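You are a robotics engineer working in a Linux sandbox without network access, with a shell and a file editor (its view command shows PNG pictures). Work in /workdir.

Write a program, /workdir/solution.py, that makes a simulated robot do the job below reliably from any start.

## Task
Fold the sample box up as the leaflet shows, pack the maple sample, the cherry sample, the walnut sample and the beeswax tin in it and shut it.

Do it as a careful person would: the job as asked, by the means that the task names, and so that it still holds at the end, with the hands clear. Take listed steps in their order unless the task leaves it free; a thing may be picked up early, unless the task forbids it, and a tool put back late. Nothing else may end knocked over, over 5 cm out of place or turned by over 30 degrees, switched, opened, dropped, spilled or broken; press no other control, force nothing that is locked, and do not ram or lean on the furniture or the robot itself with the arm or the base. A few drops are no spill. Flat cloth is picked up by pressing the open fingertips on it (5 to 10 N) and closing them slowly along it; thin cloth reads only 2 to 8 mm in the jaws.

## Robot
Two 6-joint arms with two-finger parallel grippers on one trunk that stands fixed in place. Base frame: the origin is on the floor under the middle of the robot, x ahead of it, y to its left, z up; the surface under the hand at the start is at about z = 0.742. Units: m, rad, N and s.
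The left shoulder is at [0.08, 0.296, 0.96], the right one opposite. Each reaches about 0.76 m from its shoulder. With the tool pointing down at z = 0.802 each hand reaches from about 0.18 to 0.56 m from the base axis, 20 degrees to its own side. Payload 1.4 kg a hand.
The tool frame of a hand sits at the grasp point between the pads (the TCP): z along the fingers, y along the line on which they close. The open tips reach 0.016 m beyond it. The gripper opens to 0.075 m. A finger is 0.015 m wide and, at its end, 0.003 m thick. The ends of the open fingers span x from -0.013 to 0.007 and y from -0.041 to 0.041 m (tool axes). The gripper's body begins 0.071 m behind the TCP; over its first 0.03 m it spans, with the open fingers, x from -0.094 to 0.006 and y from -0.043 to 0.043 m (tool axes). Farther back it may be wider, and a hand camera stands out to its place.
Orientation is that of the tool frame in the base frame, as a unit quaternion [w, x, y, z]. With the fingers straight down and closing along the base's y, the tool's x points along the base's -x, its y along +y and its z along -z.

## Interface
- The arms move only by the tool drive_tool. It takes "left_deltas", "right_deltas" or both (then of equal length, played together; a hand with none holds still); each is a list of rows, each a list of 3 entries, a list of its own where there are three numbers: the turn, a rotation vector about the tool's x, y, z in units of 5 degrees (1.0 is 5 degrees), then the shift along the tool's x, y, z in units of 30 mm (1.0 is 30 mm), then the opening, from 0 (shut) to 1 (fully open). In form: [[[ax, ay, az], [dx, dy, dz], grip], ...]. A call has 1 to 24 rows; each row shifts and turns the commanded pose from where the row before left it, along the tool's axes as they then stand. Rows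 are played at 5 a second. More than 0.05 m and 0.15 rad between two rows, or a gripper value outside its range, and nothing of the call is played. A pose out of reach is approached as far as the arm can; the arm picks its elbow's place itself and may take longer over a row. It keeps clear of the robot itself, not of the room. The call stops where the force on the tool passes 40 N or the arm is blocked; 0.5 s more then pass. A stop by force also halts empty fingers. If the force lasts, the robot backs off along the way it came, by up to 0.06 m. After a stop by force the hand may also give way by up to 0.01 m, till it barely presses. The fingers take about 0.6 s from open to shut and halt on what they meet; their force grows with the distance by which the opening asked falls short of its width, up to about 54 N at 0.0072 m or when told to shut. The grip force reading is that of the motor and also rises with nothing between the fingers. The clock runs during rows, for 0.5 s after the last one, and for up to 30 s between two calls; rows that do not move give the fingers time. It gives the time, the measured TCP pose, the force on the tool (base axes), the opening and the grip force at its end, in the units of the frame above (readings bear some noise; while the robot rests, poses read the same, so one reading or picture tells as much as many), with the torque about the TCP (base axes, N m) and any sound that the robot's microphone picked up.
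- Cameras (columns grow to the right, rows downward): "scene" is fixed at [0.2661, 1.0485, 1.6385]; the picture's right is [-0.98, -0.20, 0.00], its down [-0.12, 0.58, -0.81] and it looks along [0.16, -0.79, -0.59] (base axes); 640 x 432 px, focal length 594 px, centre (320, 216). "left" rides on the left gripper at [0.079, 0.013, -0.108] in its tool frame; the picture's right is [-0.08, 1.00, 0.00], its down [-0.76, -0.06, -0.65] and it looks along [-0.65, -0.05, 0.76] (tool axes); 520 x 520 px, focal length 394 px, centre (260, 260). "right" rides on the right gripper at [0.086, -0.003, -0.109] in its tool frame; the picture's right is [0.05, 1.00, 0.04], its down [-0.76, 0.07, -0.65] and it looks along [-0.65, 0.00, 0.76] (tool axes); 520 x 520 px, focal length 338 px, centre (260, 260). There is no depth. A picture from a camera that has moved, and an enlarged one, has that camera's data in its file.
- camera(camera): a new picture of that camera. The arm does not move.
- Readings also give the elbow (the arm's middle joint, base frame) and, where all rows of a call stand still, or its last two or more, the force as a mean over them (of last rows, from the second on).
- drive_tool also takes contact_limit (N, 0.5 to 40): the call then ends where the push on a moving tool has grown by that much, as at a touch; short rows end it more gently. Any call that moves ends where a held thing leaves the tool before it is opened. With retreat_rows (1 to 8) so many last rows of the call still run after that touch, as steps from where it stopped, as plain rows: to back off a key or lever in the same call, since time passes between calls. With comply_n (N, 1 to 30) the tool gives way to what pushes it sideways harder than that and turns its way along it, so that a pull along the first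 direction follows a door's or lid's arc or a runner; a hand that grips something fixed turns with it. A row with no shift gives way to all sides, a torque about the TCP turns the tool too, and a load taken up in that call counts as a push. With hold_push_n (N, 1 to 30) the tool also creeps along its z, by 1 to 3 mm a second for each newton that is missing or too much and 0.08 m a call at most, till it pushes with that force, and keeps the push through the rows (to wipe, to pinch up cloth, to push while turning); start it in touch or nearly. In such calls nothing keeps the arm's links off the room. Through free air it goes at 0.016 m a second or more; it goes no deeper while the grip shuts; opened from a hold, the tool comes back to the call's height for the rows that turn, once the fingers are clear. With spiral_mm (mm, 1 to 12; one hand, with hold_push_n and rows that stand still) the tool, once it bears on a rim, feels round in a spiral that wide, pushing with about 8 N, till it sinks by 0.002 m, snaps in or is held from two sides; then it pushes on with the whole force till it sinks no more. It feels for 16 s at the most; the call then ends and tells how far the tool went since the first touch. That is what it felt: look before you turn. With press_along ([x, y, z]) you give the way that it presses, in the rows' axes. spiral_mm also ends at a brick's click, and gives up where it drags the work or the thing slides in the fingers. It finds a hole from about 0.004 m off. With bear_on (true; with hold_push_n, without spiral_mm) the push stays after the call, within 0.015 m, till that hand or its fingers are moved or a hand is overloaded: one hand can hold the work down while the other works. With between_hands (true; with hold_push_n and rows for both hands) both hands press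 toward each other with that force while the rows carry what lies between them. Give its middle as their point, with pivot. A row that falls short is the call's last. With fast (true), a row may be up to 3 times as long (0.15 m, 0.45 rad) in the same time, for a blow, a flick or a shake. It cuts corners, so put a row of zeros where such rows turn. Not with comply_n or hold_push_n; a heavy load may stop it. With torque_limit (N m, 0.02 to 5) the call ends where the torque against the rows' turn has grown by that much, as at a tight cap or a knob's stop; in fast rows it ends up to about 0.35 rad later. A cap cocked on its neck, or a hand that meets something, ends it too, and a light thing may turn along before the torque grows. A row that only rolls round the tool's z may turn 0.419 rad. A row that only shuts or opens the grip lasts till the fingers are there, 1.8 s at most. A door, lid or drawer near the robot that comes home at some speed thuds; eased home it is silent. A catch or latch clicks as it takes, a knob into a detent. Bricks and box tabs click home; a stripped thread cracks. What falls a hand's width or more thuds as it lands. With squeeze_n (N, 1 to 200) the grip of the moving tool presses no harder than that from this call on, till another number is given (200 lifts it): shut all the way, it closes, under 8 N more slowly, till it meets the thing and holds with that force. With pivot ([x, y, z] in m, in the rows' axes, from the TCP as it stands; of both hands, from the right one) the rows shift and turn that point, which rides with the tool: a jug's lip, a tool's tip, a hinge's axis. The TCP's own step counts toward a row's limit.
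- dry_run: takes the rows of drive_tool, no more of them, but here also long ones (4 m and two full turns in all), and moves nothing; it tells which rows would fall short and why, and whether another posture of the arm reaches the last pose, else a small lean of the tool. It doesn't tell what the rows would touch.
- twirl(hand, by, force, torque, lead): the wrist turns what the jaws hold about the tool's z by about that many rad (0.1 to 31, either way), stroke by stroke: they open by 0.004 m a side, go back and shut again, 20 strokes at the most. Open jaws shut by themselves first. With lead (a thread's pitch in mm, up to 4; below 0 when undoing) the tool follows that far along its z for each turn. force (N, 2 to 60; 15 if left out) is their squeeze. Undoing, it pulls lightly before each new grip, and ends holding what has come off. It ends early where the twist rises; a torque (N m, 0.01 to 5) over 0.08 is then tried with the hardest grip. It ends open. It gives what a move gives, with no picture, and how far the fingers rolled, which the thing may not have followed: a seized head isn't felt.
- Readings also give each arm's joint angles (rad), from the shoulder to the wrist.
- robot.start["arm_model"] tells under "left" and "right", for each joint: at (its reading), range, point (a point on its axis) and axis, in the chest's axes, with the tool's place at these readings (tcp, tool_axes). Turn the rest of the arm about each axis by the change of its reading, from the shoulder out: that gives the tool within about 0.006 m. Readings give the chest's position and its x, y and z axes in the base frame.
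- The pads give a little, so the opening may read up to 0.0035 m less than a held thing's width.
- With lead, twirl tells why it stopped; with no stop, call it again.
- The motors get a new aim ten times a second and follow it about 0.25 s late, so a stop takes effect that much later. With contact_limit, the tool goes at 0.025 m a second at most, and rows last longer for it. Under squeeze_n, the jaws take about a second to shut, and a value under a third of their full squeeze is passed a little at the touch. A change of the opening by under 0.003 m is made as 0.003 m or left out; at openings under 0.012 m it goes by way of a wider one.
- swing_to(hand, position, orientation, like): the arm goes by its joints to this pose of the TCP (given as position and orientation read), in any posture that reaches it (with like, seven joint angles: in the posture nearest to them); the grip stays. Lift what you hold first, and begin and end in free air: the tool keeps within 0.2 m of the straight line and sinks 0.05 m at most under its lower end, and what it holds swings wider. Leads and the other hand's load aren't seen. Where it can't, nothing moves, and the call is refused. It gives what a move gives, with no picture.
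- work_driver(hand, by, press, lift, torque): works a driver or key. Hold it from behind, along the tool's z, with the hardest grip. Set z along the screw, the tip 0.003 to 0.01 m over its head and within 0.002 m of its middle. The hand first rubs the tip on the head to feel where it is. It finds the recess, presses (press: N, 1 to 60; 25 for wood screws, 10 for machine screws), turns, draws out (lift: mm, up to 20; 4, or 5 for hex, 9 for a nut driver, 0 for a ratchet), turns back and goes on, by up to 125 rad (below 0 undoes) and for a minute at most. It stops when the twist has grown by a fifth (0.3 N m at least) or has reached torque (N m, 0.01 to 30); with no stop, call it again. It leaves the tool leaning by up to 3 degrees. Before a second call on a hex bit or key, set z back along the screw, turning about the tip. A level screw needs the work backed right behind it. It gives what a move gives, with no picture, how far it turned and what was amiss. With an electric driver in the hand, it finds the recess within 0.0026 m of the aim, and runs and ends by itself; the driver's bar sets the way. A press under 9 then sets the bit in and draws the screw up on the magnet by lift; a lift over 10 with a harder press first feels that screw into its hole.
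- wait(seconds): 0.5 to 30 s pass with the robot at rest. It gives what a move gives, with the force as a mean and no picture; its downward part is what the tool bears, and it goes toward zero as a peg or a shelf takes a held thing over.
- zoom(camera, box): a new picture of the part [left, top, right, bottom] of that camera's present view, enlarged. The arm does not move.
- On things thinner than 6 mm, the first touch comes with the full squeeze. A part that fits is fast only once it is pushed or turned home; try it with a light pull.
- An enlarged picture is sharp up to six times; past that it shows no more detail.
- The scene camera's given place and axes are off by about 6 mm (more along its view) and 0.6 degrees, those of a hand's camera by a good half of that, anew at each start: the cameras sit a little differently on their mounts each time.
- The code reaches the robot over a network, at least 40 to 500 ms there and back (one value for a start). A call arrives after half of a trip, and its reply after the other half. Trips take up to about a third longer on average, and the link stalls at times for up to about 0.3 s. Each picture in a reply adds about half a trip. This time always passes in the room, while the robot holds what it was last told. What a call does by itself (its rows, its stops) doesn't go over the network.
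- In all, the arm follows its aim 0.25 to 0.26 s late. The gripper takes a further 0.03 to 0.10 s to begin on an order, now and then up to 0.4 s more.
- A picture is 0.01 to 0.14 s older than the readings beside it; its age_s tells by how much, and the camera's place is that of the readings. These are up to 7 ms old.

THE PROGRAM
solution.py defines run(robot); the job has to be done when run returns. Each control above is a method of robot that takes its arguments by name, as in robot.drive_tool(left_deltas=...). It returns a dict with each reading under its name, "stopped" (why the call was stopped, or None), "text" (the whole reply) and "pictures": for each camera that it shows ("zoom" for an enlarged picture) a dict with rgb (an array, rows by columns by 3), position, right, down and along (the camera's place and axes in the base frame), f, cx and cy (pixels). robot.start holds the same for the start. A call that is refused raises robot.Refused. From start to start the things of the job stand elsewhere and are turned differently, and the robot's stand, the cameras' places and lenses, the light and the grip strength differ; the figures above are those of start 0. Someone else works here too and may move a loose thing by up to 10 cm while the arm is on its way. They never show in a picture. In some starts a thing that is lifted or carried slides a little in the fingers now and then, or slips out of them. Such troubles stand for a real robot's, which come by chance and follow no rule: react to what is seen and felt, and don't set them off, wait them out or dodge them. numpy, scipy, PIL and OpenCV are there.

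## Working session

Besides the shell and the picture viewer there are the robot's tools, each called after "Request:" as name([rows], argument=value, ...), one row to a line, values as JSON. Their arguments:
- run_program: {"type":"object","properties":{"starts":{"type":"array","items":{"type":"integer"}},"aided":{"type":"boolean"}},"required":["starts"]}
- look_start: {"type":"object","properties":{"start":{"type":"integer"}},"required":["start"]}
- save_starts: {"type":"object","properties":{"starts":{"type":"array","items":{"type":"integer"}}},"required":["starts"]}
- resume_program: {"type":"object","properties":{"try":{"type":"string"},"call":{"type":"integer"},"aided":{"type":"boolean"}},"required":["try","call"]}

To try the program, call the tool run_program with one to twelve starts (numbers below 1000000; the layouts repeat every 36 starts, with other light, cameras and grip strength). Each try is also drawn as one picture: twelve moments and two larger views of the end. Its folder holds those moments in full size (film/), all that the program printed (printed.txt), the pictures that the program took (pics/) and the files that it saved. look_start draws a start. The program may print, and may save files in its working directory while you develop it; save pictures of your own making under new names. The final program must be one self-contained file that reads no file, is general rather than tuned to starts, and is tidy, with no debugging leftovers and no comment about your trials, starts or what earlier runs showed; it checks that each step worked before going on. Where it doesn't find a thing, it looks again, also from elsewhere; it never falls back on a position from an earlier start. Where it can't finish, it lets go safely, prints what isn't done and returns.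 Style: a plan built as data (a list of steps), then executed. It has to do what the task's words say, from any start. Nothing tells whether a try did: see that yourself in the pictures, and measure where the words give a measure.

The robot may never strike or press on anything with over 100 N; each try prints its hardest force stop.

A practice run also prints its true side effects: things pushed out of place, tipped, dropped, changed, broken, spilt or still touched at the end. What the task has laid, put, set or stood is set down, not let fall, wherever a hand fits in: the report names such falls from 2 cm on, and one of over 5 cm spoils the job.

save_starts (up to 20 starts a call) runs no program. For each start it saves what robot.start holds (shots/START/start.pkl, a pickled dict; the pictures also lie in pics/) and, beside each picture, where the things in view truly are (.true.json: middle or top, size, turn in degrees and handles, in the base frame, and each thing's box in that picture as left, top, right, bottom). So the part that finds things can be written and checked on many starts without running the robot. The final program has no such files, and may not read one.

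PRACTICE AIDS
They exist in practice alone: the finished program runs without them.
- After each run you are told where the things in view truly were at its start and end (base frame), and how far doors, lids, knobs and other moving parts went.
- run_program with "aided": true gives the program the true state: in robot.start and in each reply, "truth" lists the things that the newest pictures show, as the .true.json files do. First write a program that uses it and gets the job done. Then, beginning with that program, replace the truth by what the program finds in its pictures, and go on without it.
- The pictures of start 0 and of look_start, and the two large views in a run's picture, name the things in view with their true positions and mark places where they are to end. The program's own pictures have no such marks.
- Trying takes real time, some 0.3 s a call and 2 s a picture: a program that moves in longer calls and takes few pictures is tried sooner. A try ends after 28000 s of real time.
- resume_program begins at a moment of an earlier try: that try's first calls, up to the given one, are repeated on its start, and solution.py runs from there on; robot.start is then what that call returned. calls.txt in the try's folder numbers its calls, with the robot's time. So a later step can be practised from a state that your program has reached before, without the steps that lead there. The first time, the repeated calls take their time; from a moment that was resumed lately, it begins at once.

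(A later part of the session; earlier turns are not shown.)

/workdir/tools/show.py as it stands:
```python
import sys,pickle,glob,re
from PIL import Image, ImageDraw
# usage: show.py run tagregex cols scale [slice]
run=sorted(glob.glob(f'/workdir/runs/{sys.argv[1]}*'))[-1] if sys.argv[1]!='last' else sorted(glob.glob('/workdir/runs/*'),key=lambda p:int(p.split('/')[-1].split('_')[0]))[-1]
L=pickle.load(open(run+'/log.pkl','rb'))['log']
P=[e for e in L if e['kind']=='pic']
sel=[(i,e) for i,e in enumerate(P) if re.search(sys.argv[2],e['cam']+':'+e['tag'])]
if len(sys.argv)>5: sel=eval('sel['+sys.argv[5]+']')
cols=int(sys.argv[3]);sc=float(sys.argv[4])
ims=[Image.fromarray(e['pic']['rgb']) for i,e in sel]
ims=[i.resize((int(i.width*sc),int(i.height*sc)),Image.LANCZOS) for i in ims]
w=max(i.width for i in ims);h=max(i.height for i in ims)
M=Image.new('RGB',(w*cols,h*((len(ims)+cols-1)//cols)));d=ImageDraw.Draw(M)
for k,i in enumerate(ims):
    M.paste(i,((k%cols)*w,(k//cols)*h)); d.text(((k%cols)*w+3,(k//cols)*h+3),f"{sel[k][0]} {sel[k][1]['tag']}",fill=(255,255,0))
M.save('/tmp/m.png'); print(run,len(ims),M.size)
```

```bash
cd /workdir; ./out 70; python3 tools/show.py last right 6 0.45
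```

```text
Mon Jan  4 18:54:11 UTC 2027
/workdir/runs/011_start2
       l [-12.5 -48.9   2.5] F[ 0.7 -1.2  7.2] g0.0 r [159.2  40.   13.7] F[0.1 0.5 1.8] g0.0
       l [-12.5 -48.9   2.5] F[ 0.4 -1.4  6.9] g0.0 r [160.2  40.2   9.6] F[-0.6  0.7  1.8] g0.0
       l [-12.5 -48.9   2.5] F[ 0.6 -1.3  6.8] g0.0 r [159.8  39.8   5.4] F[-0.   0.6  0.8] g0.0
       l [-12.5 -48.9   2.5] F[ 0.4 -1.1  6.9] g0.0 r [159.3  40.3   2.9] F[-0.4 -0.6  1.7] g0.0
       l [-12.6 -48.9   2.5] F[ 0.3 -1.4  6.6] g0.0 r [159.2  40.3   1.3] F[ 0.2 -0.5  4.6] g0.0
       l [-12.6 -48.8   2.5] F[ 0.5 -1.2  6.4] g0.0 r [159.2  40.    1.2] F[ 2.2 -0.   6.9] g0.0
[68] down:  box [0.441, -0.019, 0.737] -159.0 tilt 0
       l [-12.6 -48.8   2.5] F[ 0.5 -1.2  6.4] g0.0 r [159.2  40.    1.2] F[ 2.2 -0.   6.9] g0.0
[71] pushed:  box [0.441, -0.019, 0.737] -159.0 tilt 0
       l [-12.7 -48.9   2.5] F[ 0.8 -1.   5.8] g0.0 r [158.7  39.5   0.9] F[ 8.3 -0.6  9.6] g0.0
[74] 20:  box [0.441, -0.019, 0.737] -159.0 tilt 0
       l [-12.6 -48.8   2.5] F[ 0.2 -1.7  7.1] g0.0 r [144.4  39.   13.3] F[ 0.2 -0.4 -1.5] g0.0
[77] 45:  box [0.441, -0.019, 0.737] -159.0 tilt 0
       l [-12.6 -48.8   2.5] F[ 0.6 -1.4  7.1] g0.0 r [129.5  39.7  25.5] F[ 2.1 -0.1 -1.2] g0.0
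[80] rel:  box [0.441, -0.019, 0.737] -159.0 tilt 0
       l [-12.6 -48.8   2.5] F[ 0.9 -1.4  7.5] g0.0 r [139.3  41.   11.5] F[-1.1  0.3  2.1] g0.0
[83] 90:  box [0.441, -0.019, 0.737] -159.0 tilt 0
       l [-12.6 -48.8   2.5] F[ 0.5 -2.   7. ] g0.0 r [101.2  39.8  40.2] F[4.2 1.1 1. ] g0.0
[86] rel:  box [0.441, -0.019, 0.737] -159.0 tilt 0
       l [-12.6 -48.8   2.5] F[ 0.7 -1.2  6.9] g0.0 r [137.7  39.5  17.3] F[-0.9  0.6  1.6] g0.0
[89] 10s:  box [0.441, -0.019, 0.737] -159.0 tilt 0
       l [-12.6 -48.8   2.5] F[ 0.7 -1.2  6.9] g0.0 r [137.7  39.5  17.3] F[-0.9  0.6  1.6] g0.0
[92] 120:  box [0.441, -0.019, 0.737] -159.0 tilt 0
       l [-12.4 -48.6   2.5] F[ 1.4 -2.2  6.8] g0.0 r [79.8 39.3 38.3] F[4.2 0.8 0.7] g0.0
[95] rel:  box [0.441, -0.019, 0.737] -159.0 tilt 0
       l [-12.4 -48.6   2.5] F[ 1.2 -2.4  7.2] g0.0 r [137.9  40.2  16.9] F[-1.2  0.4  1. ] g0.0
[98] 10s:  box [0.441, -0.019, 0.737] -159.0 tilt 0
       l [-12.4 -48.6   2.5] F[ 1.2 -2.4  7.2] g0.0 r [137.9  40.2  16.9] F[-1.2  0.4  1. ] g0.0
/workdir/runs/011_start2 11 (1404, 468)
```

View /tmp/m.png

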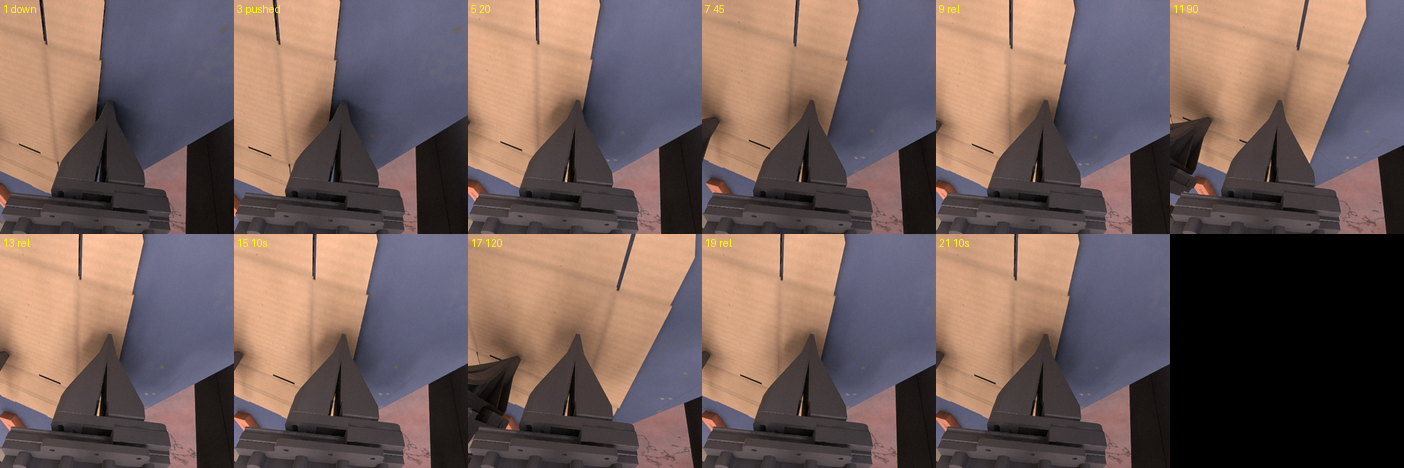

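```bash
cd /workdir && ls && cat src/ORDER && wc -l src/*.py exp/*.py tools/*.py && cat mk out
```

```text
exp
mk
out
pics
runs
shots
solution.py
src
start0
tools
kin.py see.py arm.py rig.py space.py job0.py
   67 src/arm.py
   61 src/dev.py
   60 src/dev0.py
    4 src/head.py
   88 src/job0.py
  125 src/kin.py
  191 src/rig.py
  179 src/see.py
  104 src/space.py
   43 exp/e1.py
   18 exp/e2.py
   20 exp/e3.py
   46 tools/calfit.py
   26 tools/lib.py
   12 tools/mont.py
   16 tools/show.py
 1060 total
#!/bin/bash
cd /workdir/src; cat head.py $(cat ORDER) dev.py ../exp/$1.py > ../solution.py; date
#!/bin/bash
date; d=$(ls -d /workdir/runs/* | sort -V | tail -1); echo $d; cut -c1-${2:-220} $d/printed.txt | head -n -1 | tail -${1:-80}
```

```bash
cd /workdir && cat src/head.py src/kin.py src/arm.py src/rig.py
```

```text
import sys as _sys
class _M:
    def __init__(s,g): s.__dict__=g
__name__='sol'; _sys.modules['sol']=_M(globals())
import numpy as np
import cv2
from scipy.optimize import least_squares
from scipy.spatial.distance import cdist
from scipy.spatial.transform import Rotation

# ---------------------------------------------------------------- geometry

HANDS = ("left", "right")
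JOINTS = [0, 1, 3, 4, 5, 6]
EX, EY, EZ = np.eye(3)


def vec(*values):
    return np.array(values, float)


def unit(v):
    v = np.asarray(v, float)
    return v / np.linalg.norm(v)


def rot(rotvec):
    return cv2.Rodrigues(np.asarray(rotvec, float))[0]


def rotvec_of(matrix):
    return Rotation.from_matrix(matrix).as_rotvec()


def turn(axis, degrees):
    return rot(unit(axis) * np.radians(degrees))


def pose(rotation=None, position=(0, 0, 0)):
    T = np.eye(4)
    if rotation is not None:
        T[:3, :3] = rotation
    T[:3, 3] = position
    return T


def inverse(T):
    return pose(T[:3, :3].T, -T[:3, :3].T @ T[:3, 3])


def apply(T, points):
    return np.asarray(points, float) @ T[:3, :3].T + T[:3, 3]


def about(point, rotation):
    """The motion that turns space about a point."""
    return pose(rotation, point - rotation @ point)


def blend(A, B, share):
    step = rotvec_of(A[:3, :3].T @ B[:3, :3])
    return pose(A[:3, :3] @ rot(step * share), A[:3, 3] + (B[:3, 3] - A[:3, 3]) * share)


def difference(A, B):
    """Shift and turn, in the outer frame, that lead from pose A to pose B."""
    return np.concatenate([B[:3, 3] - A[:3, 3], rotvec_of(B[:3, :3] @ A[:3, :3].T)])


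def read_pose(reply, hand):
    w, x, y, z = reply[hand + "_orientation"]
    return pose(Rotation.from_quat([x, y, z, w]).as_matrix(), reply[hand + "_position"])


def read_joints(reply, hand):
    return np.array(reply[hand + "_joint angles"], float)[JOINTS]


class Chain:
    """Kinematics of one arm, as its motors see it."""

    def __init__(self, start, hand):
        model = start["arm_model"][hand]
        chest = pose(np.array(start["chest axes"], float).T, start["chest position"])
        self.rest = np.array(model["at"])[JOINTS]
        self.low, self.high = np.array(model["range"])[JOINTS].T
        self.points = apply(chest, np.array(model["point"])[JOINTS])
        self.axes = np.array([unit(chest[:3, :3] @ model["axis"][j]) for j in JOINTS])
        axes = Rotation.from_matrix(chest[:3, :3] @ np.array(model["tool_axes"]).T).as_matrix()
        self.tool = pose(axes, apply(chest, model["tcp"]))

    def links(self, q):
        """How each link has moved from the posture of the model."""
        T, out = np.eye(4), []
        for point, axis, angle in zip(self.points, self.axes, q - self.rest):
            T = T @ about(point, rot(axis * angle))
            out.append(T)
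        return out

    def frames(self, q):
        """The tool's pose, and a point and the direction of each joint's axis."""
        links = self.links(q)
        points = np.array([apply(T, p) for T, p in zip(links, self.points)])
        axes = np.array([T[:3, :3] @ a for T, a in zip(links, self.axes)])
        return links[-1] @ self.tool, points, axes

    def forward(self, q):
        return self.links(q)[-1] @ self.tool

    def jacobian(self, q):
        T, points, axes = self.frames(q)
        return T, np.vstack([np.cross(axes, T[:3, 3] - points).T, axes.T])

    def solve(self, goal, seed, margin=0.0):
        """Joint angles near seed that reach the pose, and what is left over (m)."""
        q = np.array(seed, float)
        weight = vec(1, 1, 1, 0.2, 0.2, 0.2)
        for _ in range(60):
            T, J = self.jacobian(q)
            miss = difference(T, goal) * weight
            if np.linalg.norm(miss) < 2e-5:
                break
            J = J * weight[:, None]
            step = np.linalg.solve(J.T @ J + 1e-5 * np.eye(6), J.T @ miss)
            step *= min(1.0, 0.4 / np.abs(step).max())
            before, q = q, np.clip(q + step, self.low + margin, self.high - margin)
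            if np.abs(q - before).max() < 1e-5:
                break
        return q, np.linalg.norm(miss)


# ---------------------------------------------------------------- arms

# Kinds of error between an arm's readings and its true place: slots and usual size.
OFFSET, GAIN, SAG, PLAY, FOOT, MOUNT, LENGTH = (slice(6 * k, 6 * k + 6) for k in range(7))
ERROR_SPREAD = np.concatenate([
    np.radians([1.0, 1.0, 1.0, 2.5, 2.5, 2.5]),
    [0.006] * 6,
    np.radians([0.01, 0.08, 0.08, 0.3, 0.3, 0.01]),
    np.radians([0.05, 0.01, 0.01, 0.08, 0.08, 0.08]),
    [0.005] * 3, np.radians([1.0, 1.2, 0.3]),
    [0.003] * 3, np.radians([0.4] * 3),
    [0.003] * 6])
ERROR_USUAL = np.zeros(len(ERROR_SPREAD))
ERROR_USUAL[SAG] = np.radians([0, 0.05, 0.05, 0.25, 0.25, 0])
ERROR_USUAL[PLAY] = np.radians([0.13, 0, 0, 0.12, 0.12, 0.05])
LINK_WEIGHTS = vec(0, 14, 10, 4.5, 4, 7)
CARRIES = np.triu(np.ones((6, 6)))


class Arm:
    """One arm: where its tool truly is for given motor angles, and the reverse."""

    def __init__(self, start, hand):
        self.hand = hand
        self.side = 1 if hand == "left" else -1
        self.chain = Chain(start, hand)
        self.errors = ERROR_USUAL.copy()
        self.mount = inverse(read_pose(start, hand)) @ camera_pose(start["pictures"][hand])
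        self.sent = read_pose(start, hand)
        self.aim = self.chain.solve(self.sent, read_joints(start, hand))[0]
        self.grip = min(1.0, start[hand + "_finger_gap"] / 0.0745)
        self.swing = 0.0

    def frames(self, q, errors=None, swing=0.0):
        """True pose of the tool, true joint points and axes."""
        e = self.errors if errors is None else errors
        T, points, axes = self.chain.frames(q)
        middles = (points + np.vstack([points[1:], apply(T, (-0.04, 0, -0.05))])) / 2
        lever = CARRIES @ (middles * LINK_WEIGHTS[:, None]) - points * (CARRIES @ LINK_WEIGHTS)[:, None]
        load = lever[:, 0] * axes[:, 1] - lever[:, 1] * axes[:, 0]
        lean = np.tanh(load / 0.05)
        lean[0] = -swing
        bent = q + e[OFFSET] + e[GAIN] * (q - vec(0.5, 0.6, 1.4, 1, 1.5, 0)) + e[SAG] * load + e[PLAY] * lean
        T, points, axes = self.chain.frames(bent)
        T[:3, 3] += e[LENGTH] @ np.diff(np.vstack([points, T[:3, 3]]), axis=0)
        foot = about(points[0], rot(e[FOOT][3:]))
        foot[:3, 3] += e[FOOT][:3]
        return foot @ T, apply(foot, points), axes @ foot[:3, :3].T

    def tool(self, q):
        return self.frames(q)[0]

    def camera_on_tool(self, errors=None):
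        e = (self.errors if errors is None else errors)[MOUNT]
        return self.mount @ pose(rot(e[3:]), e[:3])

    def solve(self, goal, seed, margin=0.02):
        """Motor angles that bring the tool truly to the pose, and what is left over (m)."""
        q, miss = np.array(seed, float), 0.0
        for _ in range(4):
            before = q
            q, miss = self.chain.solve(goal @ inverse(self.tool(q)) @ self.chain.forward(q), q, margin)
            if np.abs(q - before).max() < 4e-3:
                break
        return q, miss


# ---------------------------------------------------------------- the robot

class Failure(Exception):
    """A step can't be done."""


def tool_axes(along, x_hint):
    """Orientation with the fingers along a direction and the camera's side toward another."""
    z = unit(along)
    x = unit(np.asarray(x_hint, float) - z * (z @ x_hint))
    return np.column_stack([x, np.cross(z, x), z])


class Rig:
    """Moves the arms to true poses and takes pictures from true places."""

    def __init__(self, robot):
        self.robot = robot
        self.reply = robot.start
        self.arms = {hand: Arm(robot.start, hand) for hand in HANDS}
        self.scene = View(robot.start["pictures"]["scene"], "scene")

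    def joints(self, hand):
        """The motor angles, sharpened by the finer reading of the tool's position."""
        q = read_joints(self.reply, hand)
        T, J = self.arms[hand].chain.jacobian(q)
        return q + np.linalg.pinv(J[:3], 0.05) @ (self.reply[hand + "_position"] - T[:3, 3])

    def tool(self, hand):
        arm = self.arms[hand]
        return arm.frames(self.joints(hand), swing=arm.swing)[0]

    def aim(self, hand):
        return self.arms[hand].tool(self.arms[hand].aim)

    def gap(self, hand):
        return self.reply[hand + "_finger_gap"]

    def play(self, paths, grips=None, **options):
        """Plays lists of motor angles, one per row. False if the robot stopped early."""
        count = max(len(path) for path in paths.values())
        for first in range(0, count, 24):
            deltas = {}
            for hand, path in paths.items():
                arm, rows = self.arms[hand], []
                for k in range(first, min(first + 24, count)):
                    q = path[min(k, len(path) - 1)]
                    if grips and hand in grips:
                        arm.grip = grips[hand][min(k, len(grips[hand]) - 1)]
                    T = arm.chain.forward(q)
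                    step = inverse(arm.sent) @ T
                    rows.append([np.round(rotvec_of(step[:3, :3]) / np.radians(5), 6).tolist(),
                                 np.round(step[:3, 3] / 0.03, 6).tolist(), float(arm.grip)])
                    arm.swing = float(np.clip(arm.swing + (q[0] - arm.aim[0]) / 0.006, -1, 1))
                    arm.sent, arm.aim = T, q
                deltas[hand + "_deltas"] = rows
            self.reply = self.robot.drive_tool(**deltas, **options)
            if self.reply["stopped"] or "out of reach" in self.reply["text"]:
                for hand in HANDS if self.reply["stopped"] else paths:
                    arm = self.arms[hand]
                    arm.aim = self.joints(hand)
                    arm.sent = arm.chain.forward(arm.aim)
                return False
        return True

    def move(self, goals, speed=0.15, gaps=None, rest=0, **options):
        """Takes tools along straight lines through lists of true poses, in step with each other."""
        goals = {hand: goal if isinstance(goal, list) else [goal] for hand, goal in goals.items()}
        for hand in gaps or ():
            goals.setdefault(hand, [None])
            self.arms[hand].grip = float(np.clip(gaps[hand] / 0.075, 0, 1))
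        paths = {hand: [self.arms[hand].aim] for hand in goals}
        now = {hand: self.aim(hand) for hand in goals}
        for k in range(max(map(len, goals.values()))):
            ahead = {hand: way[k] for hand, way in goals.items() if k < len(way) and way[k] is not None}
            steps = [difference(now[hand], T) for hand, T in ahead.items()]
            count = int(np.ceil(max([1] + [max(np.linalg.norm(d[:3]) / min(0.045, speed / 5),
                                               np.linalg.norm(d[3:]) / min(0.135, speed * 2)) for d in steps])))
            for hand, path in paths.items():
                for n in range(count):
                    q, miss = path[-1], 0
                    if hand in ahead:
                        q, miss = self.arms[hand].solve(blend(now[hand], ahead[hand], (n + 1) / count), q)
                    if miss > 0.004:
                        raise Failure(f"the {hand} hand can't reach its way")
                    path.append(q)
            now.update(ahead)
        return self.play({hand: path[1:] + [path[-1]] * rest for hand, path in paths.items()}, **options)

    def swing(self, postures):
        """Takes arms through lists of motor angles."""
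        paths = {}
        for hand, stops in postures.items():
            arm, path = self.arms[hand], []
            stops = [arm.aim] + list(stops)
            fine = [a + (b - a) * share for a, b in zip(stops[:-1], stops[1:])
                    for share in np.linspace(0, 1, 2 + int(np.abs(b - a).max() / 0.012))[1:]]
            T, q, previous = arm.sent, arm.aim, arm.aim
            for ahead in fine:
                step = difference(T, arm.chain.forward(ahead))
                if np.linalg.norm(step[:3]) > 0.048 or np.linalg.norm(step[3:]) > 0.145 or np.abs(ahead - q).max() > 0.17:
                    path.append(previous)
                    T, q = arm.chain.forward(previous), previous
                previous = ahead
            paths[hand] = path + [stops[-1]]
        return self.play(paths)

    def look(self, hand):
        arm = self.arms[hand]
        view = View(self.robot.camera(camera=hand)["pictures"][hand], hand, self.tool(hand) @ arm.camera_on_tool())
        view.joints, view.swing, view.gap = self.joints(hand), arm.swing, self.gap(hand)
        view.hidden = hand_outline(view, arm.camera_on_tool(), view.gap)
        return view

    def look_scene(self, points):
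        """An enlarged picture of the part of the scene that holds these points."""
        pixels = self.scene.pixels(points)
        low = np.clip(pixels.min(axis=0) - 8, 0, self.scene.size - 60)
        high = np.clip(pixels.max(axis=0) + 8, low + 60, self.scene.size)
        reply = self.robot.zoom(camera="scene", box=[int(v) for v in (*low, *high)])
        return View(reply["pictures"]["zoom"], "scene", self.scene.place)


FINGER_MARK = vec(0.0048, 0, 0.0165) + 0.003 * vec(-0.84, 0, -0.54)
JOINT_SCATTER = np.radians([0.06, 0.04, 0.04, 0.07, 0.1, 0.12])


class Survey:
    """Sightings of the flat blank and the fingertips, and the arms' and cameras' errors that explain them."""

    def __init__(self, rig, blank):
        self.rig = rig
        self.blank = blank
        self.sightings = []
        self.fingertips = {}
        self.scene_error = np.zeros(6)

    def add(self, view, found):
        seen, covariance = found
        covariance = covariance + np.diag(vec(2, 2, 2, 8, 8, 4) * 1e-4) ** 2
        if view.camera in HANDS:
            _, points, axes = self.rig.arms[view.camera].frames(view.joints)
            R = self.blank[:3, :3]
            J = np.vstack([(np.cross(axes, self.blank[:3, 3] - points) @ R).T, (axes @ R).T]) * JOINT_SCATTER
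            covariance = covariance + J @ J.T
        self.sightings.append((view, seen, np.linalg.inv(np.linalg.cholesky(covariance))))

    def misses(self, camera, errors, blank):
        if camera == "scene":
            out = [errors / vec(0.006, 0.006, 0.012, 0.01, 0.01, 0.01)]
        else:
            arm = self.rig.arms[camera]
            out = [(errors - ERROR_USUAL) / ERROR_SPREAD]
            if camera in self.fingertips:
                view, travel, tips = self.fingertips[camera]
                marks = view.pixels(FINGER_MARK + np.outer([-0.5, 0.5], EY) * travel, arm.camera_on_tool(errors))
                thickness = (tips[3] - tips[2]) / 2
                out.append((marks - [tips[0] + thickness, tips[1] - thickness]).ravel() / 0.4)
        for view, seen, weights in self.sightings:
            if view.camera == camera:
                place = (nudged(view.given, errors) if camera == "scene" else
                         arm.frames(view.joints, errors, view.swing)[0] @ arm.camera_on_tool(errors))
                out.append(weights @ difference(np.eye(4), inverse(blank) @ place @ seen))
        return np.concatenate(out)

    def solve(self):
        """Gauss-Newton over the blank's place and the errors of both arms and the scene camera."""
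        def moved(step):
            return nudged(self.blank, vec(*step[:3], 0, 0, step[3]))
        errors = {"scene": self.scene_error, **{hand: arm.errors for hand, arm in self.rig.arms.items()}}
        ends = np.cumsum([4] + [len(e) for e in errors.values()])
        for _ in range(3):
            rows, values = [], []
            for (camera, e), first, last in zip(errors.items(), ends, ends[1:]):
                value = self.misses(camera, e, self.blank)
                J = np.zeros((len(value), ends[-1]))
                J[:, :4] = np.array([self.misses(camera, e, moved(d)) - value for d in 1e-6 * np.eye(4)]).T
                J[:, first:last] = np.array([self.misses(camera, e + d, self.blank) - value
                                             for d in 1e-6 * np.eye(len(e))]).T
                trust = (1 + (value / 4) ** 2) ** -0.5
                rows.append(J * 1e6 * trust[:, None])
                values.append(value * trust)
            step = -np.linalg.lstsq(np.vstack(rows), np.concatenate(values), rcond=None)[0]
            self.blank = moved(step)
            for e, first, last in zip(errors.values(), ends, ends[1:]):
                e += step[first:last]
            if np.abs(step).max() < 2e-3:
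                break
        self.rig.scene.place = nudged(self.rig.scene.given, self.scene_error)
```

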